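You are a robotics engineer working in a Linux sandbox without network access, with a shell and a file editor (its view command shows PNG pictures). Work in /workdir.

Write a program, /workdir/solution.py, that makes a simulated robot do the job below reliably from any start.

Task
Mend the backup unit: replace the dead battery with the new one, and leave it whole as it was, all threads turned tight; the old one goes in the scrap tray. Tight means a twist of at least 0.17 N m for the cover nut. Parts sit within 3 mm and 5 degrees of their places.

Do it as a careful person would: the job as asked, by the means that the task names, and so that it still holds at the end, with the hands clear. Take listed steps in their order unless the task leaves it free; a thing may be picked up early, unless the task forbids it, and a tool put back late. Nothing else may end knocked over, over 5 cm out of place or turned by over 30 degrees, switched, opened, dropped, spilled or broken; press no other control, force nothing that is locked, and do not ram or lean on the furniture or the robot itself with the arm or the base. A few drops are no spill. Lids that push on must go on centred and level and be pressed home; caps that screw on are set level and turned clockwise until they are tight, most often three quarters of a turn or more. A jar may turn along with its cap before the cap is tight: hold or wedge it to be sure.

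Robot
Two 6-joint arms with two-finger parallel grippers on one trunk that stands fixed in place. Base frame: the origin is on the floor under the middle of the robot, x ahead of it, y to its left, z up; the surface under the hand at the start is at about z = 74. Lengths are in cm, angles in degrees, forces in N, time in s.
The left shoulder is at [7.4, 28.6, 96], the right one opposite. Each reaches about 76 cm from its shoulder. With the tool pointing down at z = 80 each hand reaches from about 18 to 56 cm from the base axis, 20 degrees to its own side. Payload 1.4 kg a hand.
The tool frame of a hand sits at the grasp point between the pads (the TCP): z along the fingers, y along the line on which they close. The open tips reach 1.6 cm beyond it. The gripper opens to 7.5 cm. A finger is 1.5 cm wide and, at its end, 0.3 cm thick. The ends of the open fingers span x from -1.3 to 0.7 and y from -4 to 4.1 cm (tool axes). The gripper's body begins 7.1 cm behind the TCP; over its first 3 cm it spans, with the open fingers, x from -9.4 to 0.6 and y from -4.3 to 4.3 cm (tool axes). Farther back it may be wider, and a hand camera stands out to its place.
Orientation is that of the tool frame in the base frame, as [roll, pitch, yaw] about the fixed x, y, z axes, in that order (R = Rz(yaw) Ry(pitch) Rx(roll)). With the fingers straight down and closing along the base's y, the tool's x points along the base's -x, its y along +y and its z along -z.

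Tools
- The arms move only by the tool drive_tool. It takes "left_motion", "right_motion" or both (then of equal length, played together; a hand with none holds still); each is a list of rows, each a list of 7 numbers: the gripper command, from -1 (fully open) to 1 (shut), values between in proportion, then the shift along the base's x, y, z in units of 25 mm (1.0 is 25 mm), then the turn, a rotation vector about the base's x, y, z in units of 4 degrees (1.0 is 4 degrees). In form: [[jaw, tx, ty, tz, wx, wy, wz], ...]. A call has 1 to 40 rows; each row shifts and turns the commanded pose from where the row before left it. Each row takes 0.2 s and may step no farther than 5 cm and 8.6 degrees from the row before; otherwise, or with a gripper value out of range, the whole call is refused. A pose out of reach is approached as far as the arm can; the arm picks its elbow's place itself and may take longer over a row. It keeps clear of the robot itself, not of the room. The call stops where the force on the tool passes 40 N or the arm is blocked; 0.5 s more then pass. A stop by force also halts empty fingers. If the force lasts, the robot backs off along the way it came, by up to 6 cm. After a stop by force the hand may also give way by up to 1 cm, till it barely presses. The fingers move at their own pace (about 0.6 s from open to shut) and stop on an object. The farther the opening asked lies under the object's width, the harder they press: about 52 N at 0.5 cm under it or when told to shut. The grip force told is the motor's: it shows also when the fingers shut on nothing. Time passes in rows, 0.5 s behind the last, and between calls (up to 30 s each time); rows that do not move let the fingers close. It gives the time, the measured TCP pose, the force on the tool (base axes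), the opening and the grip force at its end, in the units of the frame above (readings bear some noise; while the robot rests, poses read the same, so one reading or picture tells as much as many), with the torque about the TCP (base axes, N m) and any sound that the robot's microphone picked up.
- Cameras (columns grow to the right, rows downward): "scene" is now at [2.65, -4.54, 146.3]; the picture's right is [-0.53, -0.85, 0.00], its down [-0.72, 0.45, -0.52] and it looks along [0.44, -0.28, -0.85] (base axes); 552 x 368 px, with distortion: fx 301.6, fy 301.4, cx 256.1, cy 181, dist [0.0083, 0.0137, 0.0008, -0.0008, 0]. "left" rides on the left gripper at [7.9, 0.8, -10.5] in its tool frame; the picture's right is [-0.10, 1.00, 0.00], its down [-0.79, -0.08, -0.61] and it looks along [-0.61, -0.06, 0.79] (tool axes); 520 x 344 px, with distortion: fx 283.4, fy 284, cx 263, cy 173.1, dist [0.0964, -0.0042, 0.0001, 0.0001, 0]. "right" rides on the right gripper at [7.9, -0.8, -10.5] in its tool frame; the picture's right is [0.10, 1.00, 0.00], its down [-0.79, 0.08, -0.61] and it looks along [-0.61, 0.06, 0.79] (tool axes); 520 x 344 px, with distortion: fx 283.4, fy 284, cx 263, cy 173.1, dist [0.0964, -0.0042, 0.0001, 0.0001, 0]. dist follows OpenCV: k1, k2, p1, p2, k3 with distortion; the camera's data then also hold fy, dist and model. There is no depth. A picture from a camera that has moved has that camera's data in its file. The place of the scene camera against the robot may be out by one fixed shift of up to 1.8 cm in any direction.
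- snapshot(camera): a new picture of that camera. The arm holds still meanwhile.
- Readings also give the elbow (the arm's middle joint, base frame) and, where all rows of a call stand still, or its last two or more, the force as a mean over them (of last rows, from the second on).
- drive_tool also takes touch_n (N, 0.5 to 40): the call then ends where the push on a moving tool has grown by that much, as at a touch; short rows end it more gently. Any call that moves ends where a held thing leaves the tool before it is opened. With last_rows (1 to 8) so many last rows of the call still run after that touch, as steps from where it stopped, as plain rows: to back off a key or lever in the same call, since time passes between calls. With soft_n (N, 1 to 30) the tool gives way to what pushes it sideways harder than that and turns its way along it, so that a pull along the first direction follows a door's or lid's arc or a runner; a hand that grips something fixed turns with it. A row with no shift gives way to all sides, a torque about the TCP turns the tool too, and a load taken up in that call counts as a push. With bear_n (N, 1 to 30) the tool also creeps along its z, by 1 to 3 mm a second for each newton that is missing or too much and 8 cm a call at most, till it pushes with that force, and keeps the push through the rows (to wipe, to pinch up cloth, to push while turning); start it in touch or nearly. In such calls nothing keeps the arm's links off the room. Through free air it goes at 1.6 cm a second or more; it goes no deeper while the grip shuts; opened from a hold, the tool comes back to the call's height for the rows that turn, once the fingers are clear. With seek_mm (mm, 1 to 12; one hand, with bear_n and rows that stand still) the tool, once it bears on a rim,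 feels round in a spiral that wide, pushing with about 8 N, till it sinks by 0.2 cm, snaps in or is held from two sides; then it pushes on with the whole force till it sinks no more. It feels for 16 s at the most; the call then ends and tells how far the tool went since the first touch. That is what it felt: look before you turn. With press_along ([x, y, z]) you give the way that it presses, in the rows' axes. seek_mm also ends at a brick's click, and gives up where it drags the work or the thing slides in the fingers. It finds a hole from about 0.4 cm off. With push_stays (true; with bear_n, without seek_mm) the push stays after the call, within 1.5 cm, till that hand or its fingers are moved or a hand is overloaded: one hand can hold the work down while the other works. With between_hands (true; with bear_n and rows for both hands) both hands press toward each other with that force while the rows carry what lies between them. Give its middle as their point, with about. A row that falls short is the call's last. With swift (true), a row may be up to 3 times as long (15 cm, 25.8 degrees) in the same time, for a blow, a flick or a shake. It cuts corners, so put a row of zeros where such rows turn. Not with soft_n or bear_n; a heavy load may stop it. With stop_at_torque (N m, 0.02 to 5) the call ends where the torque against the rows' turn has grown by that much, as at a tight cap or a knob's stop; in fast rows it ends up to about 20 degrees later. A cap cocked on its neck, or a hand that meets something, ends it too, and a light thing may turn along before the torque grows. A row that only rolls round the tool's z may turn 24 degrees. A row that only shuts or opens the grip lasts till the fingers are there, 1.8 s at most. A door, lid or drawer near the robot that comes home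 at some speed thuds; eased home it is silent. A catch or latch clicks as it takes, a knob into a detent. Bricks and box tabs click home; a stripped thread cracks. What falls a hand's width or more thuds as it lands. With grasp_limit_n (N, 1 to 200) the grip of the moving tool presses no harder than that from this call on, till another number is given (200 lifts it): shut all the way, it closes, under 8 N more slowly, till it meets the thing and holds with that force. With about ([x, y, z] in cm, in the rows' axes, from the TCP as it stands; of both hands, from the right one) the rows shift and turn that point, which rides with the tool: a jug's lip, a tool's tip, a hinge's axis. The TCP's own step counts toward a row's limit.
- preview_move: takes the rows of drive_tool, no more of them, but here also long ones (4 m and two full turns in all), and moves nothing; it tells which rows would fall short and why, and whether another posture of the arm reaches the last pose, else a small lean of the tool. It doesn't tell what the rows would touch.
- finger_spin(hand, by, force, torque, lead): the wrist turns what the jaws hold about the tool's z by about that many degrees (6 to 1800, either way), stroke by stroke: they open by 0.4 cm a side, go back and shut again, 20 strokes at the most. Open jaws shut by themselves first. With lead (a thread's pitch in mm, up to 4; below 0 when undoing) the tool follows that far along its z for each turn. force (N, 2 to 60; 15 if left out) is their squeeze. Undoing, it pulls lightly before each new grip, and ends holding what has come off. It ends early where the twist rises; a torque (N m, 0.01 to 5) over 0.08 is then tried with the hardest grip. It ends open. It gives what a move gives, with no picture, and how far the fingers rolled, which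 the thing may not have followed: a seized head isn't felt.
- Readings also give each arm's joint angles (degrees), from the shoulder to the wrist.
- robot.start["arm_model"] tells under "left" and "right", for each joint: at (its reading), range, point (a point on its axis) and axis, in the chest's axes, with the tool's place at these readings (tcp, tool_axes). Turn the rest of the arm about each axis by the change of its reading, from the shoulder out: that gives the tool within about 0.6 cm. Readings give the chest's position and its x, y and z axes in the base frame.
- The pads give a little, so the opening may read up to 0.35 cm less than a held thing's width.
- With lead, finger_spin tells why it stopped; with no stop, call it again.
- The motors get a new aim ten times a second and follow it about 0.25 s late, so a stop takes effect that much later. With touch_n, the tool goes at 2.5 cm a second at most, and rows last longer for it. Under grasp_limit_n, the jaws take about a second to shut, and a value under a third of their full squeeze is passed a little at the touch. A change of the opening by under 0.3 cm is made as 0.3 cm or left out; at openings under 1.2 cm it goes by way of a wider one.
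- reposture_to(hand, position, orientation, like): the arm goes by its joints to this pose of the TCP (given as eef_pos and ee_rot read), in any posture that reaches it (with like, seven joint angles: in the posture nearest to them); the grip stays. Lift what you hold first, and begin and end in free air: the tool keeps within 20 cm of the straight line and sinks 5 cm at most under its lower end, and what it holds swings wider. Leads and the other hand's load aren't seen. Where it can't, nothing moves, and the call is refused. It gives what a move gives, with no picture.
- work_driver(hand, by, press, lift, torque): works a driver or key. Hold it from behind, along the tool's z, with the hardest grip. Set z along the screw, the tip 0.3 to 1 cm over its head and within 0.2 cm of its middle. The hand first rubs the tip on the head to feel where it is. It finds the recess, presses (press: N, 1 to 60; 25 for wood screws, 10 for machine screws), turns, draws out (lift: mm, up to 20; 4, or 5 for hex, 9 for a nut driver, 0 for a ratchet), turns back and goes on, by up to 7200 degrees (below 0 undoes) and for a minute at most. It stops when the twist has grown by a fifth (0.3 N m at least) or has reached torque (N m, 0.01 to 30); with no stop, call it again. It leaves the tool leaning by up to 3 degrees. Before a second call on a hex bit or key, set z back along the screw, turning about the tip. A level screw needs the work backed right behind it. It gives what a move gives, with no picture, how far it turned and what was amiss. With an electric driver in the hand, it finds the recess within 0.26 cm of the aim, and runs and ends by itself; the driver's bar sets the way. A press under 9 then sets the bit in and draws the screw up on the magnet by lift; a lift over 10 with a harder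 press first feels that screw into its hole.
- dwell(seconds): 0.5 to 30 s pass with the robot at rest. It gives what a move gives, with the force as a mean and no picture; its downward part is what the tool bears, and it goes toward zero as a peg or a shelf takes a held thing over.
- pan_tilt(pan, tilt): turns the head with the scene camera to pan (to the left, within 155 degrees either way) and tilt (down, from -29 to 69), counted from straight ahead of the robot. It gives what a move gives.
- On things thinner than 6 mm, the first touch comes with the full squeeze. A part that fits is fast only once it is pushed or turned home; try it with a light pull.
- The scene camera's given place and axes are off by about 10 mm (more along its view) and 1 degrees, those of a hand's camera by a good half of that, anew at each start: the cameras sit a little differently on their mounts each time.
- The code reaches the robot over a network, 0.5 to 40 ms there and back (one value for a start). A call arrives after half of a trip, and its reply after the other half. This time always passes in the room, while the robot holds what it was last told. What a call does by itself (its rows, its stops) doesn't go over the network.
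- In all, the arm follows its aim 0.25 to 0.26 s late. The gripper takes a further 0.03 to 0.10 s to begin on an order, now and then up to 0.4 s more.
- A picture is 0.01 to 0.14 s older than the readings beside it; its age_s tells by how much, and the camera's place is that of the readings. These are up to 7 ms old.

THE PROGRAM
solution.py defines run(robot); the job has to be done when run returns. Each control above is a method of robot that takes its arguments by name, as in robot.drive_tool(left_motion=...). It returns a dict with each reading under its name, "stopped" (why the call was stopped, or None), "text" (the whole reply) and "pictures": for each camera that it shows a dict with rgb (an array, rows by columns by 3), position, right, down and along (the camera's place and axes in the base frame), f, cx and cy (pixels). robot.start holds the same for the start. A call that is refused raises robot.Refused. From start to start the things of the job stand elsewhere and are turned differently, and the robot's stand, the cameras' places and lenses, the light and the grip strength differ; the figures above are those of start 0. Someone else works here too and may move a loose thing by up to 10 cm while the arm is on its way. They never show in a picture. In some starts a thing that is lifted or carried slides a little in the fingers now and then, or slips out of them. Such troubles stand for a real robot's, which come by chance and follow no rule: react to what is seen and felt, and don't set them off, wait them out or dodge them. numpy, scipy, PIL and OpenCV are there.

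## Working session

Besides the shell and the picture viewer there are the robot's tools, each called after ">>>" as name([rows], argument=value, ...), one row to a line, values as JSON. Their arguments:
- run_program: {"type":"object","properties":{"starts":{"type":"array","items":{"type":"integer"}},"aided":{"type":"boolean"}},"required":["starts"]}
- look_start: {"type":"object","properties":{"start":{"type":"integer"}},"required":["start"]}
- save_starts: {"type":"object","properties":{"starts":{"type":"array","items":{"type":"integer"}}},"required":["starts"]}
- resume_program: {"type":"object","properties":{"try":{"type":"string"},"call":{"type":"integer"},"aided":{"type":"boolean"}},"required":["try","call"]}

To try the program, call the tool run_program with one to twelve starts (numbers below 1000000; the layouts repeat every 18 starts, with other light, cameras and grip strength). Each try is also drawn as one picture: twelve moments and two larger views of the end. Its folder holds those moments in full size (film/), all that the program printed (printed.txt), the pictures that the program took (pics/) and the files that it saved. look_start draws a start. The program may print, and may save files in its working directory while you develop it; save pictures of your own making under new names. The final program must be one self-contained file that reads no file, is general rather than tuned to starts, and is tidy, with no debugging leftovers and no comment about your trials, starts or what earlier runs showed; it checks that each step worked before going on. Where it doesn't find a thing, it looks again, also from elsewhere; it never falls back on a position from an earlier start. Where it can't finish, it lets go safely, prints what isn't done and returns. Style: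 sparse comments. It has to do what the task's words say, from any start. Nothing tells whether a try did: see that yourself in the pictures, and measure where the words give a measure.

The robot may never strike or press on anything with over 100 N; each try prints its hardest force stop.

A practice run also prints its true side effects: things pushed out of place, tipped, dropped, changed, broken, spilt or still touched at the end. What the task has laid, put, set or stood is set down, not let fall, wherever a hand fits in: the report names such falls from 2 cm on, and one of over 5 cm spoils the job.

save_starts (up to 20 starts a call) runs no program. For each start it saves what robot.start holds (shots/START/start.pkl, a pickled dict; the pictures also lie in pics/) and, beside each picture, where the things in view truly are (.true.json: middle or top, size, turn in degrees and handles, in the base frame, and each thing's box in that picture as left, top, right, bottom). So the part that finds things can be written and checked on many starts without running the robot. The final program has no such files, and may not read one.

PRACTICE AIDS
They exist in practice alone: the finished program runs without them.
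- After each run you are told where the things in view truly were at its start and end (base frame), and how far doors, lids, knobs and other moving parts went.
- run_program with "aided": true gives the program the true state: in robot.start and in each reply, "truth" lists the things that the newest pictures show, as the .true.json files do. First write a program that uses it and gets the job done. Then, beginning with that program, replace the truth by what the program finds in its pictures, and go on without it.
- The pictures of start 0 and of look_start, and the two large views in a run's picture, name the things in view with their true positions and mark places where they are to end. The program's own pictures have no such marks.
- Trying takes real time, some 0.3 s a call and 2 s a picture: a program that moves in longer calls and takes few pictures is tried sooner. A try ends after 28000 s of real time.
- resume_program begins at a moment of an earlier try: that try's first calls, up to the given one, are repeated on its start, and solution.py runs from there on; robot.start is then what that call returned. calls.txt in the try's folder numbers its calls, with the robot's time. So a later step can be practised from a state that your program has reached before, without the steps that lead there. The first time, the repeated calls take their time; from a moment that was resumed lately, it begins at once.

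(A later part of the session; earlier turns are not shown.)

```bash
cd /workdir; cat src/d_parts.py src/e_ground.py src/f_arm.py
```

```text
# ---------------------------------------------------------------- the parts
# The unit's frame: origin on the table under its middle, x along it, its label towards -y.

BEIGE, CREAM, WHITE, STEEL = (170, 172, 152), (218, 215, 170), (190, 190, 185), (150, 150, 150)
GREY, DARK, BLACK, HOLE = (75, 75, 78), (45, 45, 48), (38, 38, 38), (10, 10, 10)
ORANGE, RED, YELLOW, BLUE = (200, 115, 40), (150, 40, 40), (175, 150, 25), (45, 55, 105)
GREEN, BOARD, CASING, CORROSION = (60, 140, 80), (25, 55, 35), (44, 44, 44), (130, 150, 130)
STUDS = [(-7.2, -3.1), (7.2, -3.1)]
STUD_TOP, COVER_TOP, PITCH = 9.9, 8.8, 0.08


def case_shape():
    s = Shape(step=0.4)
    for k, (x, y) in zip((-1, 1), STUDS):
        s.box((-10, 10), (6.5 * k, 6.23 * k), (0.5, 4), GREY).box((10 * k, 9.73 * k), (-6.5, 6.5), (0.5, 4), GREY)
        s.cylinder(x, y, 0.25, (0.8, 7.5), GREY, 0).cylinder(x, y, 0.25, (7.5, STUD_TOP), STEEL, 0.5)
        for y, out in ((-4.42, -1), (0.02, 1)):
            s.box((4.93 * k, 5.26 * k), (y + 0.33 * out, y - 1.2 * out), (0.8, 2.9), DARK, step=0.3)
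            s.box((3.73 * k, 5.26 * k), (y + 0.33 * out, y), (0.8, 2.9), DARK, step=0.3)
        s.box((1.8 * k, 1.57 * k), (1.9, 3.3), (1.3, 5), WHITE, step=0.25)
        s.box((-1.8, 1.8), (2.6 + 0.7 * k, 2.6 + 0.47 * k), (1.3, 5), WHITE, step=0.25)
    s.box((-10, 10), (-6.5, 6.5), (0.5, 0.8), GREY, weight=0).box((-8.8, 8.8), (0.58, 5.65), (1.26, 1.3), BOARD)
    s.box((-8.5, -4.52), (1.6, 5.2), (1.3, 3.77), GREY)
    s.box((-7.56, -5.45), (1.33, 5.48), (1.3, 4), YELLOW, 0.3, step=0.3)
    for x, y in ((5, 4.4), (6.6, 4.4), (8, 2.4)):
        s.cylinder(x, y, 0.58, (1.3, 3.12), BLUE, step=0.3)
    return s


def cover_shape():
    s = Shape((0, 0, 4), 0.4).box((-10, 10), (-6.5, 6.5), (4, COVER_TOP), BEIGE)
    printed = (COVER_TOP, COVER_TOP + 0.01)
    for x in -8 + 0.801 * np.arange(20):
        s.box((x, x + 0.28), (2.83, 5.42), printed, BLACK, step=0.6)
    s.box((-3.51, 3.51), (-5.3, -2.29), printed, CREAM)
    return s.box((-3.16, 3.16), (-0.77, 0.77), (8.86, 10.96), BLACK, 0.2, step=0.25)


def nut_shape():
    s = Shape(step=0.2).cylinder(0, 0, 1.2, (0.42, 1.58), BLACK).cylinder(0, 0, 0.75, (0, 0.42), BLACK, 0)
    return s.cylinder(0, 0, 0.28, (1.58, 1.59), HOLE, step=0.15)


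def bar_shape():
    s = Shape((0, -3.1, 6)).box((-8.2, 8.2), (-3.99, -2.21), (6, 6.47), ORANGE)
    for x, y in STUDS:
        s.cylinder(x, y, 0.34, (6.47, 6.48), BLACK, step=0.15)
    return s.box((-2.9, 2.9), (-3.8, -2.4), (6.47, 8.38), ORANGE, 0.35)


def bridge_shape():
    s = Shape((0, 2.6, 4.2), 0.25).box((-1.8, 1.8), (1.83, 3.47), (5.08, 8.13), RED, 0.28)
    s.box((-1.2, 1.2), (2.5, 2.7), (4.2, 5.08), YELLOW, weight=0)
    return s.box((-1.2, 1.2), (-0.07, 1.83), (6.6, 6.93), RED).box((-4.2, 4.2), (-1.38, -0.07), (6.58, 6.93), RED, 0.06)


def battery_shape(dead):
    s = Shape().box((-4.85, 4.85), (-2.15, 2.15), (0, 5.2), CASING)
    s.box((-2, 2), (-1.7, 0.3), (5.2, 5.21), ORANGE if dead else GREEN).box((2.85, 4.25), (0.8, 1.9), (5.2, 5.34), RED)
    for k in (-1, 1):
        s.box((3.25 * k, 3.87 * k), (1, 1.84), (5.22, 5.6), STEEL, weight=0.5)
        if dead:
            s.box((2.3 * k, 4.2 * k), (-0.5, 1.3), (5.2, 5.21), CORROSION, weight=0)
    s.box((-4.28, 4.28), (-2.16, -2.15), (0.77, 3), STEEL if dead else WHITE)
    return s.box((-4.28, 4.28), (-2.16, -2.15), (3, 4.18), GREY if dead else GREEN)


def tray_shape():
    s = Shape(step=0.5).box((-7.5, 7.5), (-9.5, 9.5), (0, 0.4), RED, weight=0)
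    for k in (-1, 1):
        s.box((-7.5, 7.5), (9.5 * k, 9.2 * k), (0, 3.5), RED).box((7.5 * k, 7.2 * k), (-9.5, 9.5), (0, 3.5), RED)
    return s


CASE, COVER, NUT, BAR, BRIDGE = case_shape(), cover_shape(), nut_shape(), bar_shape(), bridge_shape()
DEAD, NEW, TRAY = battery_shape(dead=True), battery_shape(dead=False), tray_shape()
SHELL = Shape(step=0.4).box((-10, 10), (-6.5, 6.5), (0.5, 4), GREY).plus(COVER, (0, 0, 4))
CLOSED = SHELL.plus(NUT, (*STUDS[0], COVER_TOP)).plus(NUT, (*STUDS[1], COVER_TOP))


class Grip:
    """The tool's pose on a part."""

    def __init__(self, point, yaw, lean, width, cost=0.0):
        self.T, self.lean = pose(down(yaw, lean), point), lean
        self.width, self.opening, self.askew = width, min(width + 2.2, 7.5), 0
        self.cost = cost + abs(lean - 8) / 25 + max(0, lean - 40) / 4

    def turned(self, angle):
        grip = copy.copy(self)
        grip.T = pose(rz(angle)) @ self.T
        return grip


class Thing:
    def __init__(self, name, shape, weight=0.0, seat=(0, 0, 0), grips=(), lift=0.0, entry=0.0, rest=np.eye(4)):
        self.name, self.shape, self.weight, self.grips = name, shape, weight, list(grips)
        self.seat, self.rest = pose(p=seat), rest  # its pose in the unit, and when lying on a table
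        self.lift, self.entry = lift, entry  # heights over the seat: clear of its guides, meeting them
        self.T, self.inside, self.claims = None, False, []
        corners = shape.blocks().reshape(-1, 3)
        low, high = corners.min(0), corners.max(0)
        self.points = np.transpose(combos(*np.linspace(low, high, 7).T[:2], [low[2]]))


def make_nut(name, stud):
    grips = [Grip((0, 0, 2.05), 0, lean, 2.3) for lean in (0, 8, 15, 22, 30, 38)]
    return Thing(name, NUT, 0.1, (*stud, COVER_TOP), grips, lift=4, entry=STUD_TOP - COVER_TOP)


def make_cover():
    leans = range(-8, 41, 8)
    grips = [Grip((0, 0, 6.75), yaw, lean, 1.55) for yaw in (0, 180) for lean in leans]
    grips += [Grip((0, 0, 6.6), yaw, lean, 6.3, cost=2) for yaw in (90, 270) for lean in leans]
    return Thing('cover', COVER, 2.0, (0, 0, 4), grips, lift=7, entry=1.4)


def make_bar():
    leans = range(-8, 41, 8)
    grips = [Grip((0, 0, 2.65), yaw, lean, 1.35) for yaw in (0, 180) for lean in leans]
    grips += [Grip((0, 0, 2.5), yaw, lean, 5.6, cost=2) for yaw in (90, 270) for lean in leans]
    return Thing('clamp bar', BAR, 0.3, (0, -3.1, 6), grips, lift=5.2, entry=STUD_TOP - 6)


def make_bridge():
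    grips = [Grip((0, 0, 3.6), yaw, lean, 3.55) for yaw in (90, 270) for lean in range(-24, 41, 8)]
    return Thing('contact bridge', BRIDGE, 0.3, (0, 2.6, 4.2), grips, lift=4, entry=0.8,
                 rest=pose(rx(32), (0, 0, 0.05)))


def make_battery(name, shape):
    grips = [Grip((x, 0, 4.4), yaw, lean, 4.3, abs(x) / 2)
             for x in (-3, -1.5, 0, 1.5, 3) for yaw in (0, 180) for lean in (-8, 0, 10, 20, 30, 40, 48, 55, 60)]
    return Thing(name, shape, 5.5, (0, -2.2, 0.8), grips, lift=6, entry=2.1)


def pinch(end, askew, lean):
    """A grip askew on one end of a battery, good enough to slide it along."""
    slant = np.radians(abs(askew))
    depth = 4.3 * np.sin(slant) + 1.6
    width = 4.3 * np.cos(slant) + depth * np.tan(slant)
    side = 1 if askew > 0 else -1
    point = [-4.85, 2.15 * side, 4.9] + rz(askew) @ [1.6 - 1.6 * np.sin(np.radians(lean)), -side * width / 2, 0]
    grip = Grip(point, askew, lean, width, abs(askew) / 15).turned(end)
    grip.opening, grip.askew = 7.5, askew
    return grip


PINCHES = [pinch(*p) for p in itertools.product((0, 180), (-34, -26, -14, 0, 14, 26, 34), (35, 45, 52, 57, 62))]


# ---------------------------------------------------------------- the ground and what stands on it

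CELL = 0.5
XS, YS = np.arange(0, 115, CELL), np.arange(-85, 85, CELL)
SURFACE_TINTS = [((-0.21, -0.14), 0.08), ((0.04, -0.07), 0.06), ((0.21, -0.39), 0.085)]  # log red, blue over green


def cells(P):
    return (np.round((P[..., 0] - XS[0]) / CELL).astype(int).clip(0, len(XS) - 1),
            np.round((P[..., 1] - YS[0]) / CELL).astype(int).clip(0, len(YS) - 1))


def paint(layer, points, value):
    cv2.fillConvexPoly(layer, cv2.convexHull(np.transpose(cells(points)[::-1]).astype('i4')), float(value))


def grown(layer, radius):
    size = 2 * round(radius / CELL) + 1
    return cv2.dilate(layer, cv2.getStructuringElement(cv2.MORPH_ELLIPSE, (size, size)))


def depth_in(mask):
    return cv2.distanceTransform(mask.astype('u1'), cv2.DIST_L2, 5) * CELL


def heights(placed):
    layer = np.zeros((len(XS), len(YS)), 'f4')
    for corners in sorted((b for shape, T in placed for b in apply(T, shape.blocks())), key=lambda b: b[:, 2].max()):
        paint(layer, corners, corners[:, 2].max() - TABLE)
    return layer


def closed(mask, radius):
    return depth_in(depth_in(~mask) <= radius) > radius


def bare_ground(view, placed):
    """Where the picture shows bare table top, and how high the unknown things behind it may be."""
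    def covered(points):
        eye, layer = view.camera[:3, 3], np.zeros(shown.shape, 'u1')
        for P in points:
            paint(layer, np.vstack([P[P[:, 2] < TABLE + 12], eye + (P - eye) * (eye[2] - TABLE) / (eye[2] - P[:, 2:])]), 1)
        return grown(layer, 1.5) > 0

    colour, shown = view.flat(XS, YS, TABLE)
    colour = cv2.GaussianBlur(colour, (0, 0), 0.8)
    known = covered([apply(T, shape.blocks().reshape(-1, 3)) for shape, T in placed])
    plain = (norm(np.dstack(np.gradient(colour, axis=(0, 1)))) < 0.08) & shown & ~known
    tint = cv2.GaussianBlur(colour[..., ::2] - colour[..., 1:2], (0, 0), 1.5)

    def surfaces(cast):
        mat, bench, wood = (plain & (norm(tint - cast - t) < spread) for t, spread in SURFACE_TINTS)
        return mat, bench & (colour[..., 1] > np.percentile(colour[shown, 1], 95) - 0.5), wood

    steps = np.arange(-0.1, 0.11, 0.025)
    mat, bench, wood = max(map(surfaces, np.transpose(combos(steps, steps))),
                           key=lambda s: 2 * s[0].sum() + s[1].sum() + s[2].sum())
    # Paper looks like the bench: keep only wide stretches, and keep off the rim of what lies behind them.
    bench, wood = (~closed(~(closed(m, 1.1) | known), 3.4) for m in (bench, wood))
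    bare = closed(mat | bench | wood | known, 2.1)
    labels = cv2.connectedComponents(bare.astype('u1'))[1]
    bare &= np.isin(labels, labels[known])
    if (bare & ~known).sum() * CELL ** 2 < 500:
        raise Trouble('the bench is not seen')
    grid = np.stack(np.meshgrid(XS, YS, indexing='ij'), -1)
    behind = np.any([bare[cells(grid * k)] for k in np.arange(0.3, 0.95, 0.02)], 0)
    clutter = behind & shown & ~bare
    clutter |= bench & ~known & (depth_in(depth_in(clutter) < 3) < 6.5)
    return bare & ~clutter, np.minimum(1.4 * depth_in(clutter), 27)


def hand_points():
    """Points on the outside of the gripper's body, the camera and the wrist, in tool axes."""
    body = np.transpose(combos(np.linspace(-9.4, 0.6, 6), np.linspace(-4.3, 4.3, 5), (-7.1, -10)))
    camera = [(x, y, z) for x, z in ((6.3, -10), (7.9, -10), (9.7, -11.2), (10.3, -12.6)) for y in (-2.2, 0, 2.2)]
    bracket = np.transpose(combos((2, 4), (-1.5, 1.5), (-12,)))
    angle, z = combos(np.radians(range(0, 360, 45)), (-14, -18, -22, -26))
    return np.vstack([body, camera, bracket, np.c_[4.5 * np.cos(angle) - 4.4, 4.5 * np.sin(angle), z]])


def finger_points(width):
    return np.array([a + u * (b - a) for side in (-1, 1) for v in [finger(side, width)]
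                     for a, b in zip(v[:6], v[1:7]) for u in (0, 0.35, 0.7)])


def hand_with_fingers(width):
    return np.vstack([HAND, finger_points(width)])


def clearance(layer, T, points):
    """Least height of the points, carried by each pose T, over the layer."""
    P = apply(T.astype('f4'), points)
    return (P[..., 2] - TABLE - layer[cells(P)]).min(-1)


HAND = hand_points()


# ---------------------------------------------------------------- the arms

FRICTION = np.array([0.23, 0.88, 0.58, 0.5, 0.45, 0.32])  # how far a motor trails its command
PLAY = np.array([0.16, 0.07, 0.03, 0.07, 0.08, 0.08])  # how far a link trails its motor
STIFFNESS = np.repeat([146, 18], 3)  # N cm per degree
ROW_UNITS = np.repeat([2.5, 4], 3)


class Link:
    """The robot and its latest readings."""

    def __init__(self, robot):
        self.robot, self.readings = robot, dict(robot.start)
        note_call(robot.start); DEV['calls'] = 0  #DEV

    def call(self, name, **arguments):
        try:
            reply = getattr(self.robot, name)(**arguments)
        except self.robot.Refused as refusal:
            raise Trouble(f'{name} was refused ({refusal})') from refusal
        self.readings.update(reply)
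        note_call(reply)  #DEV
        return reply


class Arm:
    """A soft arm. Joint angles and poses are calibrated ones; commands allow for friction and load."""

    def __init__(self, link, name):
        self.link, self.name, self.side = link, name, 1 if name == 'left' else -1
        self.offset, self.play, self.base = np.zeros(6), np.zeros(6), np.eye(4)
        self.mount, self.mount_fit, self.jaw = None, -1.0, -1.0
        self.load, self.hold, self.weight = None, None, 0.0
        self.lag = np.r_[np.zeros(6), FRICTION]  # the error of the commanded pose, and the joints' friction
        self.doubt = np.diag(0.07 * self.lag) ** 2
        self._read()
        self._rebase()

    def _rebase(self):
        """Rows only tell changes to the robot's command; takes it to be the measured pose now."""
        self.aim, self.aim_q, self.heading = fk(self.side, self.raw), self.raw, np.zeros(6)
        self.lag[:6] = self.doubt[:6] = self.doubt[:, :6] = 0
        self.doubt[:6, :6] = np.diag(np.repeat([0.25, 0.4], 3)) ** 2

    def restart(self):
        self._rebase()
        self.link.call('reposture_to', hand=self.name, position=self.reading('eef_pos').tolist(),
                       orientation=self.reading('ee_rot').tolist(), like=self.reading('joint angles').tolist())
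        self._read()

    def reading(self, key):
        return np.array(self.link.readings[f'{self.name}_{key}'])

    def _read(self):
        q, scale = np.delete(self.reading('joint angles'), 2), np.repeat([200, 33], 3)
        T = pose(Rotation.from_euler('xyz', self.reading('ee_rot'), degrees=True).as_matrix(), self.reading('eef_pos'))
        J = scale[:, None] * jacobian(self.side, q)
        self.raw = q + np.linalg.solve(J.T @ J + 1100 * np.eye(6), J.T @ (scale * gap(fk(self.side, q), T)))

    def fk(self, q):
        return self.base @ fk(self.side, q)

    def ik(self, T):
        return ik(self.side, inv(self.base) @ T)

    def room(self, T):
        return slack(self.ik(T) - self.offset)

    @property
    def q(self):
        return self.raw + self.offset + self.play

    @property
    def T(self):
        return self.fk(self.q)

    @property
    def width(self):
        return float(self.reading('width'))

    def _send(self, aims, **options):
        rows = []
        for T in aims:
            for U in between(self.aim, T, *((14, 25.5) if options.get('swift') else (4.9, 8.5))):
                row = (gap(self.aim, U) / ROW_UNITS).round(2)
                rows.append([self.jaw, *row.tolist()])
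                self.aim = shifted(self.aim, row * ROW_UNITS)
        for i in range(0, len(rows), 40):
            reply = self.link.call('drive_tool', **{self.name + '_motion': rows[i:i + 40]}, **options)
            self._read()
            keep('moves3', dict(call=DEV['calls'], arm=self.name, raw=self.raw, aim=self.aim, aim_q=self.aim_q, heading=self.heading, weight=self.weight, mode=DEV.get('mode'), F=self.reading('contact_force'), M=self.reading('torque'), lag=self.lag.copy(), width=self.width, stopped=reply['stopped'], rows=len(rows) - i))  #DEV
            if reply['stopped']:
                log('STOPPED', reply['stopped'])  #DEV
                self._rebase()
                return False
        return True

    def _rubbing(self, q):
        """The way and the share in which each joint's friction acts; the shoulder's grows with the reach."""
        reach = norm((apply(fk(self.side, q), -WRIST_TO_TCP) - shoulder(self.side))[:2])
        return self.heading * [1, 0.1 + reach / 44, 1, 1, 1, 1]

    def follow(self, path, free=True, push=0.0, opening=None, **options):
        """Goes through joint angles, pushing down with that force if met. Free moves teach the lag."""
        start = at = turned_at = self.q
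        aims = []
        if opening is not None:
            self.jaw, aims = float(np.clip(1 - opening / 3.75, -1, 1)), [self.aim]
        for q in path:
            go = np.abs(q - at) > 0.06
            turned_at = np.where(go & (np.sign(q - at) != self.heading), at, turned_at)
            self.heading, at = np.where(go, np.sign(q - at), self.heading), np.where(go, q, at)
            self.aim_q = np.where(go, q - self.offset + self.heading * PLAY + self._rubbing(q) * self.lag[6:], self.aim_q)
            sag = (self.weight - push) * np.degrees(jacobian(self.side, q)[2]) / STIFFNESS
            aims.append(shifted(fk(self.side, np.clip(self.aim_q + sag, *LIMITS.T)), self.lag[:6]))
        DEV['mode'] = dict(free=free, push=push, n=len(path), options=options, start=start - self.offset, at=at - self.offset, turned_at=turned_at - self.offset)  #DEV
        arrived = self._send(aims, **options)
        self.play = np.clip(turned_at - self.raw - self.offset, -PLAY, PLAY)
        if arrived and free and not push:
            miss = gap(self.T, self.fk(at))
            if norm(miss[:3]) > 3.5 or norm(miss[3:]) > 7:
                log('SHORT', self.q - at)  #DEV
                self.restart()
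                return False
            self._learn((at != start) & ((self.q - turned_at) * self.heading > np.where(turned_at == start, 0.02, 2.5)))
        return arrived

    def _learn(self, moved):
        """A Kalman step on the lag, from the joints that have come to rest behind their command."""
        self.doubt += np.diag(np.r_[np.repeat([0.013, 0.06], 3), 0.01 * FRICTION]) ** 2
        if moved.any():
            spread, rubbing = np.linalg.pinv(jacobian(self.side, self.raw), 1e-3), self._rubbing(self.raw)
            H = np.c_[spread, np.diag(rubbing)][moved]
            miss = (self.aim_q - self.raw - rubbing * self.lag[6:])[moved]
            S = H @ self.doubt @ H.T + np.diag(0.12 * (0.3 + FRICTION[moved])) ** 2 + 0.003 * H[:, :3] @ H[:, :3].T
            K = self.doubt @ H.T @ np.linalg.inv(S * max(1, miss @ np.linalg.solve(S, miss) / 12))
            self.lag, self.doubt = self.lag + K @ miss, self.doubt - K @ H @ self.doubt
            self.aim_q = self.aim_q - spread @ K[:6] @ miss

    def line(self, T, step=2.5, **options):
        end, d = self.ik(T), gap(self.T, T)
        if slack(end - self.offset) < -4:
            raise Trouble(f'the {self.name} arm does not reach')
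        shares = eased(max(norm(d[:3]), np.abs(end - self.q).max() / 3) / step)
        return self.follow(self.ik(shifted(self.T, shares[:, None] * d)), **options)

    def nudge(self, T, point=(0, 0, 0), tolerance=(0.05, 0.05, 0.1, 0.6, 0.6, 0.4), **options):
        """A fine step towards T with those joints that are worth unsticking."""
        J = jacobian(self.side, self.q, point) / np.array(tolerance)[:, None]
        miss = gap(self.T @ pose(p=point), T @ pose(p=point)) / tolerance

        def step(use):
            dq = np.linalg.lstsq(J * use, miss, rcond=None)[0]
            return dq * (np.abs(dq) > 0.07)

        def cost(dq):
            scatter = (dq != 0) * np.where(np.sign(dq) == self.heading, 0.05, 0.12) * (0.4 + FRICTION)
            return ((J @ dq - miss) ** 2).sum() + ((J * scatter) ** 2).sum()

        return self.follow([self.q + min(map(step, itertools.product((0, 1), repeat=6)), key=cost)], **options)

    def settle(self, T, within):
        for _ in range(4):
            miss = norm(gap(self.T, T)[:3])
            if miss > 0.5:
                self.line(T, step=1)
            elif miss > within:
                self.nudge(T)

    def relax(self):
        """Brings the command to where the arm is, so that it stays there when it lets go."""
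        self.heading, self.aim_q = np.zeros(6), self.raw
        self.follow([self.q], free=False)

    def grip(self, opening, **options):
        self.follow([], free=False, opening=opening, **options)

    def points(self):
        """Points on the hand and on what it holds, in tool axes."""
        points = hand_with_fingers(self.width)
        return np.vstack([points, apply(inv(self.hold.T), self.load.points)]) if self.load else points

    def links(self):
        """Convex sets of points round the upper arm, the forearm and the hand."""
        cube = np.transpose(combos(*[(-5.5, 5.5)] * 3))
        joints = shoulder(self.side), self.reading('elbow'), apply(self.T, [-4.4, 0, -24])
        return [np.vstack([a + cube, b + cube]) for a, b in zip(joints, joints[1:])] + [apply(self.T, self.points())]

    def _snapshot(self):
        return View(self.link.call('snapshot', camera=self.name)['pictures'][self.name])

    def find_mount(self):
        """Measures how the camera sits on the hand."""
        self.grip(5.5)
        view = self._snapshot()
        match = view.fit_fingers(self.width, inv(view.camera) @ fk(self.side, self.raw))
        log('mount', match.fit, untwist(inv(inv(view.camera) @ fk(self.side, self.raw)) @ match.T))  #DEV
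        if match.fit > self.mount_fit:
            self.mount, self.mount_fit = match.T, match.fit

    def look(self):
        view = self._snapshot()
        view.camera = self.T @ inv(self.mount)
        view.hide_fingers(self.width, self.mount)
        keep_view(view, self.name, self.link.readings, mount=self.mount, raw=self.raw, offset=self.offset, heading=self.heading, play=self.play, base=self.base)  #DEV
        return view
```

```bash
cd /workdir; cat src/g_plan.py src/h_bench.py
```

```text
# ---------------------------------------------------------------- planning

HOVER = 4.0


class Leg:
    """One carry: which arm takes the thing how, and where it puts it."""

    def __init__(self, arm, grip, start, target, final, cost):
        self.arm, self.grip, self.start, self.target, self.final, self.cost = arm, grip, start, target, final, cost

    def claim(self, thing):
        """Points that the hand and the thing take up at either end."""
        points = np.vstack([apply(self.grip.T, hand_with_fingers(self.grip.opening)), thing.points])
        return np.vstack([apply(self.start, points), apply(self.target, points)])


class Terrain:
    """What a hand that moves one thing has to keep clear of, and where the thing may be put."""

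    def __init__(self, bare, clutter, placed, claims=()):
        built = heights(placed)
        layer = np.maximum(built, clutter)
        self.wide, self.tight = grown(layer, 1.5), grown(layer, 0.5)
        self.bare = bare & (built == 0)
        self.ceiling = np.full(layer.shape, 50, 'f4')
        for P in claims:
            np.minimum.at(self.ceiling, cells(P), P[:, 2] - TABLE)
        self.ceiling = -grown(-self.ceiling, 2.5)

    def crowding(self, T, opening, inside=False):
        """The cost of the things near each tool pose T; infinite where it is blocked."""
        clear = clearance(self.wide, T, HAND)
        if not inside:
            clear[clearance(self.tight, T, finger_points(opening + 1)) < 0.1] = 0
        return np.where(clear > 0.9, 1 / np.maximum(clear, 0.9), np.inf)

    def effort(self, arm, T, opening, lift, inside=False):
        """The cost of each tool pose T; infinite where it or the lift from it is out of reach or blocked."""
        room = np.minimum(arm.room(T), arm.room(raised(T, lift)))
        cost = np.where(room > 3, 25 / np.maximum(room, 3), np.inf)
        cost[room > 3] += self.crowding(T[room > 3], opening, inside)
        return cost

    def ease(self, arms, grips, places):
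        """How well the best of the grips can be had on a thing at each of the places; it goes on below zero."""
        best = np.full(len(places), -200.0)
        for arm, grip in itertools.product(arms, grips):
            T = places @ grip.T
            room = np.minimum(arm.room(T), arm.room(raised(T, HOVER))).clip(None, 20) - grip.cost
            k = np.flatnonzero(room > best)
            k = k[self.crowding(T[k], grip.opening) < np.inf]
            best[k] = room[k]
        return best

    def margin(self, thing, places):
        """How far the thing keeps within the bare table at each of the places."""
        return depth_in(self.bare)[cells(apply(places.astype('f4'), thing.points))].min(-1)

    def spots(self, thing):
        """Poses in which the thing can lie on bare table, and their costs."""
        corners = apply(thing.rest, thing.shape.blocks().reshape(-1, 3))
        low, high = corners.min(0), corners.max(0)
        x, y = combos(*(np.linspace(a, b, int((b - a) / 2) + 2) for a, b in zip(low[:2], high[:2])))
        margin = depth_in(self.bare & (self.ceiling > high[2] + 1))
        i, j = 3 * np.array(np.nonzero(margin[:156:3, ::3] > 1.8))
        k, yaw = combos(np.arange(len(i)), np.arange(0, 360, 15))
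        T = standing(XS[i[k]], YS[j[k]], yaw)
        least = margin[cells(apply(T.astype('f4'), np.c_[x, y, 0 * x]))].min(1)
        return T[least > 1.8] @ thing.rest, 6 / least[least > 1.8].clip(0, 6)


def tray_margin(T):
    """How far a battery with the pose T in the tray keeps from its walls."""
    return ([7.2, 9.2] - np.abs(apply(T, DEAD.blocks()[0])[..., :2])).min((-1, -2))


def tray_spots(tray):
    T = standing(*combos(np.arange(-4, 4.1), np.arange(-6, 6.1), np.arange(0, 360, 10)), 0.4)
    T = T[tray_margin(T) > 1.6]
    return tray @ T, 6 / tray_margin(T)


def plan_route(arms, terrain, thing, goals, goal_costs, seated=None, relay=True, held=None):
    """The cheapest carries that bring the thing to one of the goals, by way of the table if need be.

    A goal in the unit comes with the terrain `seated`. With held = (arm, grip) the thing is in that hand."""
    def efforts(ways, places, within):
        lift, inside = thing.lift if within else HOVER, bool(within)
        return np.array([(within or terrain).effort(arm, places @ grip.T, grip.opening, lift, inside)
                         for arm, grip in ways])

    ways = [(arm, grip) for arm in arms for grip in thing.grips]
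    extra = np.array([grip.cost for _, grip in ways])
    first, first_cost = ([held], np.zeros(1)) if held else (ways, efforts(ways, thing.T[None], thing.inside and terrain)[:, 0] + extra)
    first, first_cost = list(itertools.compress(first, first_cost < np.inf)), first_cost[first_cost < np.inf, None]
    if not first or not len(goals):
        return []
    cost = first_cost + efforts(first, goals, seated) + goal_costs
    i, goal = np.unravel_index(cost.argmin(), cost.shape)
    best, least = [Leg(*first[i], thing.T, goals[goal], True, cost[i, goal])], cost[i, goal]
    if relay and least > 7:
        spots, spot_costs = terrain.spots(thing)
        if len(spots):
            table, first_table = efforts(ways, spots, False), efforts(first, spots, False)
            ends, onward, stages = goals, efforts(ways, goals, seated) + goal_costs, []
            for _ in range(2):
                total = table + (onward.min(1) + extra + 3)[:, None]
                stages.insert(0, (total.argmin(0), onward.argmin(1), ends))
                value = total.min(0) + spot_costs
                cost = first_cost + first_table + value
                i, spot = np.unravel_index(cost.argmin(), cost.shape)
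                if cost[i, spot] < least:
                    least = cost[i, spot]
                    best = [Leg(*first[i], thing.T, spots[spot], False, least)]
                    for way_at, end_of, places in stages:
                        way = way_at[spot]
                        spot = end_of[way]
                        best.append(Leg(*ways[way], best[-1].target, places[spot], places is goals, least))
                ends, onward = spots, table + value
    return best if least < np.inf else []


def plan_slide(arms, arm, terrain, battery):
    """Where to the tool best slides the battery that it pinches, and where the battery then stands."""
    length, way, turn = combos((2, 4, 7, 10, 13), np.arange(0, 360, 20), np.arange(-45, 46, 15))
    move, cost = length[:, None] * rz(way)[:, :, 0], length / 8 + np.abs(turn) / 30
    margin, room = min(1.5, terrain.margin(battery, battery.T)), min(3, arm.room(arm.T))
    for share in (0.25, 0.5, 0.75, 1):
        T = pose(rz(share * turn) @ arm.T[:3, :3], arm.T[:3, 3] + share * move)
        places = T @ inv(arm.T) @ battery.T
        cost += terrain.crowding(T, 6) / 4
        cost[(arm.room(T) < room) | (terrain.margin(battery, places) < margin)] = np.inf
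    cost += terrain.effort(arm, T, 7.5, HOVER + 1) / 4
    k = np.flatnonzero(cost < np.inf)
    if len(k):
        i = k[np.argmin(cost[k] - terrain.ease(arms, battery.grips, places[k]))]
        return T[i], places[i]


def pushed(T, point, way, length):
    """Where a standing battery gets to when that point of it is pushed along its own direction `way`."""
    lever, move = np.array([-point[1], point[0]]), length / 8 * rz(way)[:2, 0]
    turn = lever @ move / (25 + lever @ lever)
    return T @ np.linalg.matrix_power(standing(*move - turn * lever, np.degrees(turn), 0), 8)


def pushes(arms, terrain, battery, place):
    """The pushes that shut fingers can give a battery at that place: cost, arm, start, end and outcome."""
    def overlap(T, place):
        P = apply(inv(place) @ T, hand_with_fingers(0)) - 2.6 * UP
        return ([4.85, 2.15, 2.6] - np.abs(P)).min(-1).max(-1)

    touches = [((x, -2.15 * k, 2.2), 90 * k) for x in (-3.7, 3.7) for k in (-1, 1)]
    touches += [((-4.85 * k, y, z), 90 - 90 * k) for y in (-1.3, 1.3) for z in (2.5, 4) for k in (-1, 1)]
    turn, lean, roll = combos(np.arange(-70, 71, 10), (44, 52, 60, 68), (-90, -50, 0, 50, 90))
    for (point, way), slant, length in itertools.product(touches, (-22, 0, 22), (2.5, 4.5, 7)):
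        after = pushed(place, point, way + slant, length)
        if terrain.margin(battery, after) < 0.7:
            continue
        first, last = apply(place, point), apply(after, point)
        R = down(bearing(last - first) + turn, lean) @ rz(roll)
        start, touch, end = (pose(R, tip - 1.6 * R[:, :, 2]) for tip in (first - 2 * unit(last - first), first, last))
        for arm in arms:
            cost = terrain.effort(arm, start, 0, HOVER + 1) + np.abs(turn) / 20 + np.abs(roll) / 60
            k = np.flatnonzero(cost < np.inf)
            k = k[(overlap(start[k], place) < -0.8) & (np.maximum(overlap(touch[k], place), overlap(end[k], after)) < 0.7)]
            cost = cost[k] + terrain.effort(arm, end[k], 0, 0)
            if (cost < np.inf).any():
                i = k[cost.argmin()]
                yield cost.min() / 4 + length / 3 + abs(slant) / 20, arm, start[i], end[i], after


def plan_push(arms, terrain, battery):
    """The first of up to four pushes that bring a battery within reach; gives arm, start, end and outcome."""
    chains = [(0, None, battery.T)]
    for _ in range(4):
        chains = [(cost + more, first or push, push[-1])
                  for cost, first, place in chains for more, *push in pushes(arms, terrain, battery, place)]
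        if not chains:
            break
        costs, _, places = zip(*chains)
        ease = terrain.ease(arms, battery.grips + PINCHES, np.array(places))
        order = np.argsort(costs - ease.clip(None, 10))
        if ease[order[0]] > 3:
            return chains[order[0]][1]
        unlike = {(*np.round(places[i][:2, 3] / 2), round(yaw_of(places[i]) / 8)): chains[i] for i in order[::-1]}
        chains = [chains[i] for i in order if any(chains[i] is c for c in unlike.values())][:8]
    raise Trouble(f'the {battery.name} is out of reach')


class Stroke:
    """How an arm works a nut: its grip, and the tool's yaws at either end of a stroke and where it has most room."""

    def __init__(self, arm, grip, low, high, best):
        self.arm, self.grip, self.low, self.high, self.best = arm, grip, low, high, best
        self.axis = None

    def at(self, yaw):
        return self.axis @ pose(rz(yaw)) @ self.grip.T

    def yaw(self):
        return self.low + (yaw_of(inv(self.axis) @ self.arm.T @ inv(self.grip.T)) - self.low + 60) % 360 - 60

    def turn(self, end, step, **options):
        """Turns the tool about the nut's axis to the yaw `end`."""
        start = self.yaw()
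        yaws = start + (end - start) * eased(abs(end - start) / step)
        return self.arm.follow(self.arm.ik(self.at(yaws)), swift=True, **options)

    def let_go(self):
        self.arm.relax()
        self.arm.grip(self.grip.opening)


def plan_stroke(ways, terrain, nut, seat):
    found, yaws = [], np.arange(-360, 360, 5)
    for arm, grip in ways:
        T = seat @ pose(rz(yaws)) @ grip.T
        room = np.minimum(arm.room(T), arm.room(raised(T, 2)))
        free = np.isfinite(terrain.effort(arm, T, grip.opening, nut.lift, True)) & (room > 7)
        for bend in (62, 52, 44, 36):
            good = free & (arm.ik(raised(T, 1))[:, 2] > bend)
            run = max((r[good[r]] for r in np.split(np.arange(len(yaws)), np.flatnonzero(~good))), key=len)
            if len(run) > 8:
                trim = max(0, len(run) - 43) // 2
                run = run[trim:len(run) - trim]
                low, high, best = yaws[[run[0], run[-1], run[3 + room[run[3:]].argmax()]]]
                cost = 600 / (high - low) + abs(grip.lean - 15) / 20 + (62 - bend) / 8
                found.append((cost, Stroke(arm, grip, low, high, best)))
    if not found:
        raise Trouble(f'no arm can turn the {nut.name}')
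    return min(found, key=lambda f: f[0])[1]


# ---------------------------------------------------------------- moving about the bench and looking

HOME = np.array([-55.0, -5, 92, 75, 90, 0])


class Bench:
    """What is known of the things, and how the arms move among them and look at them."""

    def __init__(self, robot):
        self.link = Link(robot)
        self.arms = [Arm(self.link, name) for name in ('left', 'right')]
        self.case, self.tray = Thing('backup unit', CASE), Thing('scrap tray', TRAY)
        self.nuts = [make_nut(f'{side} nut', stud) for side, stud in zip(('left', 'right'), STUDS)]
        self.cover, self.bar, self.bridge = make_cover(), make_bar(), make_bridge()
        self.dead, self.new = make_battery('dead battery', DEAD), make_battery('new battery', NEW)
        for part in (*self.nuts, self.cover, self.bar, self.bridge, self.dead):
            part.inside = True
        self.things = [self.case, self.tray, *self.nuts, self.cover, self.bar, self.bridge, self.dead, self.new]
        self.bare, self.clutter = heights([]) > 0, heights([])
        self.head_error = np.zeros(3)

    def lying(self, *without):
        without += tuple(arm.load for arm in self.arms)
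        return [thing for thing in self.things if thing.T is not None and thing not in without]

    def placed(self, *without):
        return [(thing.shape, thing.T) for thing in self.lying(*without)]

    def terrain(self, *without, claims=()):
        return Terrain(self.bare, self.clutter, self.placed(*without), claims)

    def obstacles(self):
        return grown(np.maximum(heights(self.placed()), self.clutter), 2)

    def note(self, thing, T):
        """Takes a measured pose as the thing's, set level on what carries it."""
        if thing is self.case or thing.inside:
            U = T @ inv(thing.seat)
            self.case.T = standing(*apply(U, [0, 0, 6])[:2], yaw_of(U))
            for part in self.things:
                if part.inside:
                    part.T = self.case.T @ part.seat
        else:
            thing.T = raised(levelled(T @ inv(thing.rest)), 0.4 * (thing is self.dead)) @ thing.rest

    def shape_of(self, thing):
        """The thing's shape; for the unit, with what can be seen of the parts in it."""
        if thing is not self.case:
            return thing.shape
        shape = SHELL if self.cover.inside else CASE
        for part in self.nuts if self.cover.inside else self.things:
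            if part.inside:
                shape = shape.plus(part.shape, part.seat[:3, 3])
        return shape

    def travel(self, arm, q):
        """Goes up as far as needed, across and down to the joint angles q."""
        layer, points, u = self.obstacles(), arm.points(), np.linspace(0, 1, 30)[:, None]
        for _ in range(3):
            out, back = rising(arm.side, arm.q), rising(arm.side, q)
            for i, j in sorted(itertools.product(range(len(out)), repeat=2), key=lambda k: k[0] + k[1] + 0.1 * max(k)):
                if clearance(layer, arm.fk(out[i] + u * (back[j] - out[i])), points).min() > 2.5:
                    break
            else:
                raise Trouble(f'the {arm.name} arm has no free way')
            arrived = arm.follow(paced(arm.side, [*out[:i + 1], *back[j::-1]]))
            log('travel', arm.name, i, j, q.round(), 'miss', arm.q - q)  #DEV
            self.check_load(arm)
            if arrived:
                return
        raise Trouble(f'the {arm.name} arm is held up')

    def check_load(self, arm):
        """Raises if the load has left the fingers."""
        thing = arm.load
        if thing and arm.width < 0.5:
            place = arm.T @ inv(arm.hold.T)
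            arm.load, arm.weight = None, 0.0
            off_seat = gap(self.case.T @ thing.seat, place)
            thing.inside = norm(off_seat[:2]) < 0.6 and off_seat[2] < thing.lift + 1
            thing.T = self.case.T @ thing.seat if thing.inside else levelled(place) @ thing.rest
            log('DROPPED', thing.name, off_seat)  #DEV
            arm.relax()
            raise Trouble(f'the {thing.name} slipped back') if thing.inside else Elsewhere(thing)

    def withdraw(self, *arms):
        for arm in arms:
            if np.abs(arm.q - HOME).max() > 8:
                self.travel(arm, HOME)

    def swing(self, arm, T):
        if arm.room(T) < 1:
            raise Trouble(f'the {arm.name} arm does not reach')
        self.withdraw(*(other for other in self.arms if other is not arm))
        self.travel(arm, arm.ik(T))

    def viewpoints(self, arm, point, distance, count):
        """Tool poses, as unlike as may be, from which the hand's camera shows the point."""
        yaw, lean, d = combos(np.arange(-180, 180, 15), np.arange(-20, 51, 10), distance + np.arange(0, 30, 3))
        R = down(yaw, lean)
        T = pose(R, point - d[:, None] * (R @ [-0.25, 0, 0.97]))
        q = arm.ik(T) - arm.offset
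        good = (slack(q) > 10) & (q[:, 0] < 50) & (q[:, 0] > -110) & (norm(T[:, :2, 3] - shoulder(arm.side)[:2]) > 18)
        good[good] = clearance(self.obstacles(), T[good], arm.points()) > 4
        if not good.any():
            return []
        good &= d <= d[good].min() + 7
        T, q = T[good], q[good] * [1, 1, 1, 1, 1, 0.6]
        chosen = [np.argmin(d[good] + np.abs(lean[good] - 10) / 5 + np.abs(q[:, 4:] - [90, 0]).sum(1) / 8)]
        while len(chosen) < min(count, len(q)):
            chosen.append(norm(q[:, None] - q[chosen]).min(1).argmax())
        return list(T[chosen])

    def nearest(self, point):
        """The arms, the free ones and the nearer first."""
        return sorted(self.arms, key=lambda arm: (arm.load is not None, norm(point[:2] - shoulder(arm.side)[:2])))

    def glance(self, pan=None):
        """A picture of the scene camera, with the arms in it marked."""
        if pan is not None:
            self.link.call('pan_tilt', pan=float(pan), tilt=55.0)
        view = View(self.link.call('snapshot', camera='scene')['pictures']['scene'])
        view.camera[:3, 3] -= self.head_error
        view.hide(solid for arm in self.arms for solid in arm.links())
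        keep_view(view, 'scene', self.link.readings)  #DEV
        return view

    def loads(self):
        return [(arm.load.shape, arm.T @ inv(arm.hold.T)) for arm in self.arms if arm.load]

    def see(self, thing, view):
        """Measures a thing near its known pose. Gives the pose as the arm that looks must take it."""
        if thing.inside:
            return self.see(self.case, view) @ thing.seat
        shape, others = self.shape_of(thing), self.loads()
        others += [(t.shape, t.T) for t in self.lying(thing) if not (t.inside and thing is self.case)]
        frame = pose(p=apply(thing.T, shape.blocks().mean((0, 1))))
        for spread, fit in (((0.4, 0.4, 0.2, 0.6, 0.6, 1.5), 0.6), ((1.5, 1.5, 0.45, 1, 1, 5), 0.42)):
            match = view.track(shape, thing.T, spread, others, frame)
            likeness = view.likeness(shape, match.T, others)
            log('see', thing.name, spread[0], 'fit', match.fit, match.count, 'like', likeness, gap(thing.T, match.T), 'err', error(thing.name, match.T, thing.shape))  #DEV
            keep_track(view, self, 'see', thing, thing.T, spread, others, frame, match)  #DEV
            if match.fit > fit and match.count > 25 and likeness > 0.4:
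                self.note(thing, match.T)
                return match.T
        raise Elsewhere(thing)

    def confirm(self, thing, near):
        """Raises unless the head's picture or, if that shows too little, the near one bears out the thing's pose."""
        others = self.placed(thing) + self.loads()
        for view in (self.glance(bearing(thing.T[:3, 3])), near):
            match = view.track(thing.shape, thing.T, (0.6, 0.6, 0.3, 0.6, 0.6, 1.5), others)
            log('confirm', match.fit, match.count, view.likeness(thing.shape, match.T, others), gap(thing.T, match.T))  #DEV
            if match.count > 60:
                break
        if norm(gap(thing.T, match.T)[:2]) > 1.8 or view.likeness(thing.shape, match.T, others) < 0.45:
            raise Elsewhere(thing)

    def spot(self, thing, view, centre, radius):
        """Searches a picture for a thing that lies on the table."""
        avoid = [t.T[:3, 3] for t in self.lying(thing) if not t.inside and t is not self.tray]
        yaws = [0] if thing.shape is NUT else range(0, 360, 8)
        under = [(TRAY, self.tray.T)] if thing is self.dead else []
        T, score = view.search(self.shape_of(thing), centre, radius, thing.rest, yaws, avoid, under)
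        log('spot', thing.name, score, T is not None and (T[:3, 3], yaw_of(T).round()), 'err', T is not None and error(thing.name, T, thing.shape))  #DEV
        if score > 0.5:
            reverse = thing is self.bar and T[:2, 0] @ thing.T[:2, 0] < 0  # it looks the same both ways
            self.note(thing, T @ pose(rz(180 * reverse)))
        return score > 0.5

    def inspect(self, thing):
        """Goes to measure a thing from near by."""
        for arm in self.nearest(thing.T[:3, 3]):
            for T in self.viewpoints(arm, thing.T[:3, 3] + 3 * UP, 12, 1):
                self.swing(arm, T)
                return self.see(thing, arm.look())
        raise Trouble(f'no hand can look at the {thing.name}')

    def find(self, thing, centres, radius):
        """Searches round the centres, from the head and then from the hands."""
        if thing.shape is not NUT:
            self.withdraw(*self.arms)
            if self.spot(thing, self.glance(bearing(centres[0])), centres[0], radius):
                return
        for k, centre in itertools.product(range(3), centres):
            for arm in self.nearest(centre)[:1 + k]:
                for T in self.viewpoints(arm, np.r_[centre[:2], TABLE], 22, 3)[k:k + 1]:
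                    self.swing(arm, T)
                    if self.spot(thing, arm.look(), centre, radius):
                        return
        raise Trouble(f'the {thing.name} is not found')

    def persist(self, action, *arguments):
        """Does something, trying again after a setback and looking for what has been moved."""
        for tries_left in range(5, -1, -1):
            try:
                return action(*arguments)
            except Trouble as trouble:
                log('TROUBLE', trouble)  #DEV
                if not tries_left:
                    raise
                if isinstance(trouble, Elsewhere):
                    self.find(trouble.thing, [trouble.thing.T[:3, 3]], 15)

    def calibrate(self, arm, first):
        """Finds the errors of the arm's joint readings from pictures of the closed unit."""
        middle, pivot, seen = pose(p=COVER_TOP * UP), pose(p=shoulder(arm.side)), []
        known = np.r_[self.case.T[:2, 3], yaw_of(self.case.T)]
        spread = [0.7, 0.7, 0.7, 4, 3, 3, 3, 3, 3, 0.6, 0.6, 0.3, *[10 if first else 0.02] * 3]

        def base(x):
            return pivot @ twist(x[6:12]) @ inv(pivot)

        def misfit(x):
            """x holds the errors of the joints, of the shoulder's pose and of the unit's place."""
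            q, units = map(np.array, zip(*seen))
            hands = base(x) @ fk(arm.side, q + x[:6])
            misses = [untwist(T) for T in inv(standing(*known + x[12:]) @ middle) @ hands @ units @ middle]
            misses = (misses / np.repeat([0.12, 0.3], 3)).ravel()
            # The errors turn the hand by degrees, but shift the fingertips little.
            tips = (hands - fk(arm.side, q))[:, :3, 3].mean(0)
            return np.r_[misses / (1 + misses ** 2 / 4) ** 0.25, tips / 0.3, x / spread]

        for T in self.viewpoints(arm, apply(self.case.T, COVER_TOP * UP), 7, 9):
            self.swing(arm, T)
            view = arm.look()
            doubt = (0.6, 0.6, 0.3, 1, 1, 1.5) if seen else (1.5, 1.5, 0.4, 3, 3, 3)
            match = view.track(CLOSED, self.case.T, doubt, frame=pose(p=arm.T[:3, 3]))
            log('calibration view', match.fit, gap(self.case.T, match.T))  #DEV
            keep_track(view, self, 'cal', self.case, self.case.T, doubt, [], pose(p=arm.T[:3, 3]), match)  #DEV
            if match.fit > 0.7:
                seen.append((arm.raw + arm.play, inv(arm.T) @ view.track(CLOSED, match.T, (0.3, 0.3, 0.3, 2, 2, 2)).T))
                x = least_squares(misfit, np.zeros(15)).x
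                arm.offset, arm.base = x[:6], base(x)
                if first:
                    self.note(self.case, standing(*known + x[12:]))
                log('offset', x, 'rms', np.sqrt((misfit(x)[:-18].reshape(-1, 6) ** 2).mean(0)), 'err', error('backup unit', standing(*known + x[12:]), CASE))  #DEV
            if len(seen) == (7 if first else 5):
                break
        if first and len(seen) < 3:
            raise Elsewhere(self.case)

    def survey(self):
        pan = self.link.readings['head pan, tilt'][0]
        before = self.glance(pan)
        for arm in self.arms:
            arm.find_mount()
            arm.restart()
            self.travel(arm, HOME)
            arm.find_mount()
            arm.grip(7.5)
        view = self.glance().filled(before)
        ahead = rz(pan) @ [55, 0, 0]
        if not self.spot(self.case, view, ahead, 40):
            self.find(self.case, [rz(pan + turn) @ [50, 0, 0] for turn in (25, 0, -25, 50, -50)], 25)
        seen_from_head = self.case.T
        missing = [t for t in (self.new, self.tray) if not self.spot(t, view, (ahead + self.case.T[:3, 3]) / 2, 55)]
        self.bare, self.clutter = bare_ground(view, self.placed())
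        for thing in missing:
            self.find(thing, self.hiding_places(view), 20)
        for arm in self.nearest(self.case.T[:3, 3]):
            self.persist(self.calibrate, arm, not any(a.offset.any() for a in self.arms))
        self.head_error = seen_from_head[:3, 3] - self.case.T[:3, 3]
        log('head error', self.head_error)  #DEV
        view.camera[:3, 3] -= self.head_error
        for thing in (self.tray, self.new):
            if thing not in missing:
                thing.T = pose(p=-self.head_error) @ thing.T
            self.persist(self.inspect, thing)
        self.bare, self.clutter = bare_ground(view, self.placed())

    def hiding_places(self, view):
        """Points near the known things round which the head has seen no bare table, nearest first."""
        points = np.transpose(combos(np.arange(0, 76, 15.0), np.arange(-75, 76, 15.0), [TABLE]))
        known = np.array([thing.T[:3, 3] for thing in self.lying()])
        far = norm(points[:, None] - known).min(1) + 30 * view.shows(view.project(apply(inv(view.camera), points)))
        return points[np.argsort(far + 30 * self.bare[cells(points)])[:8]]
```

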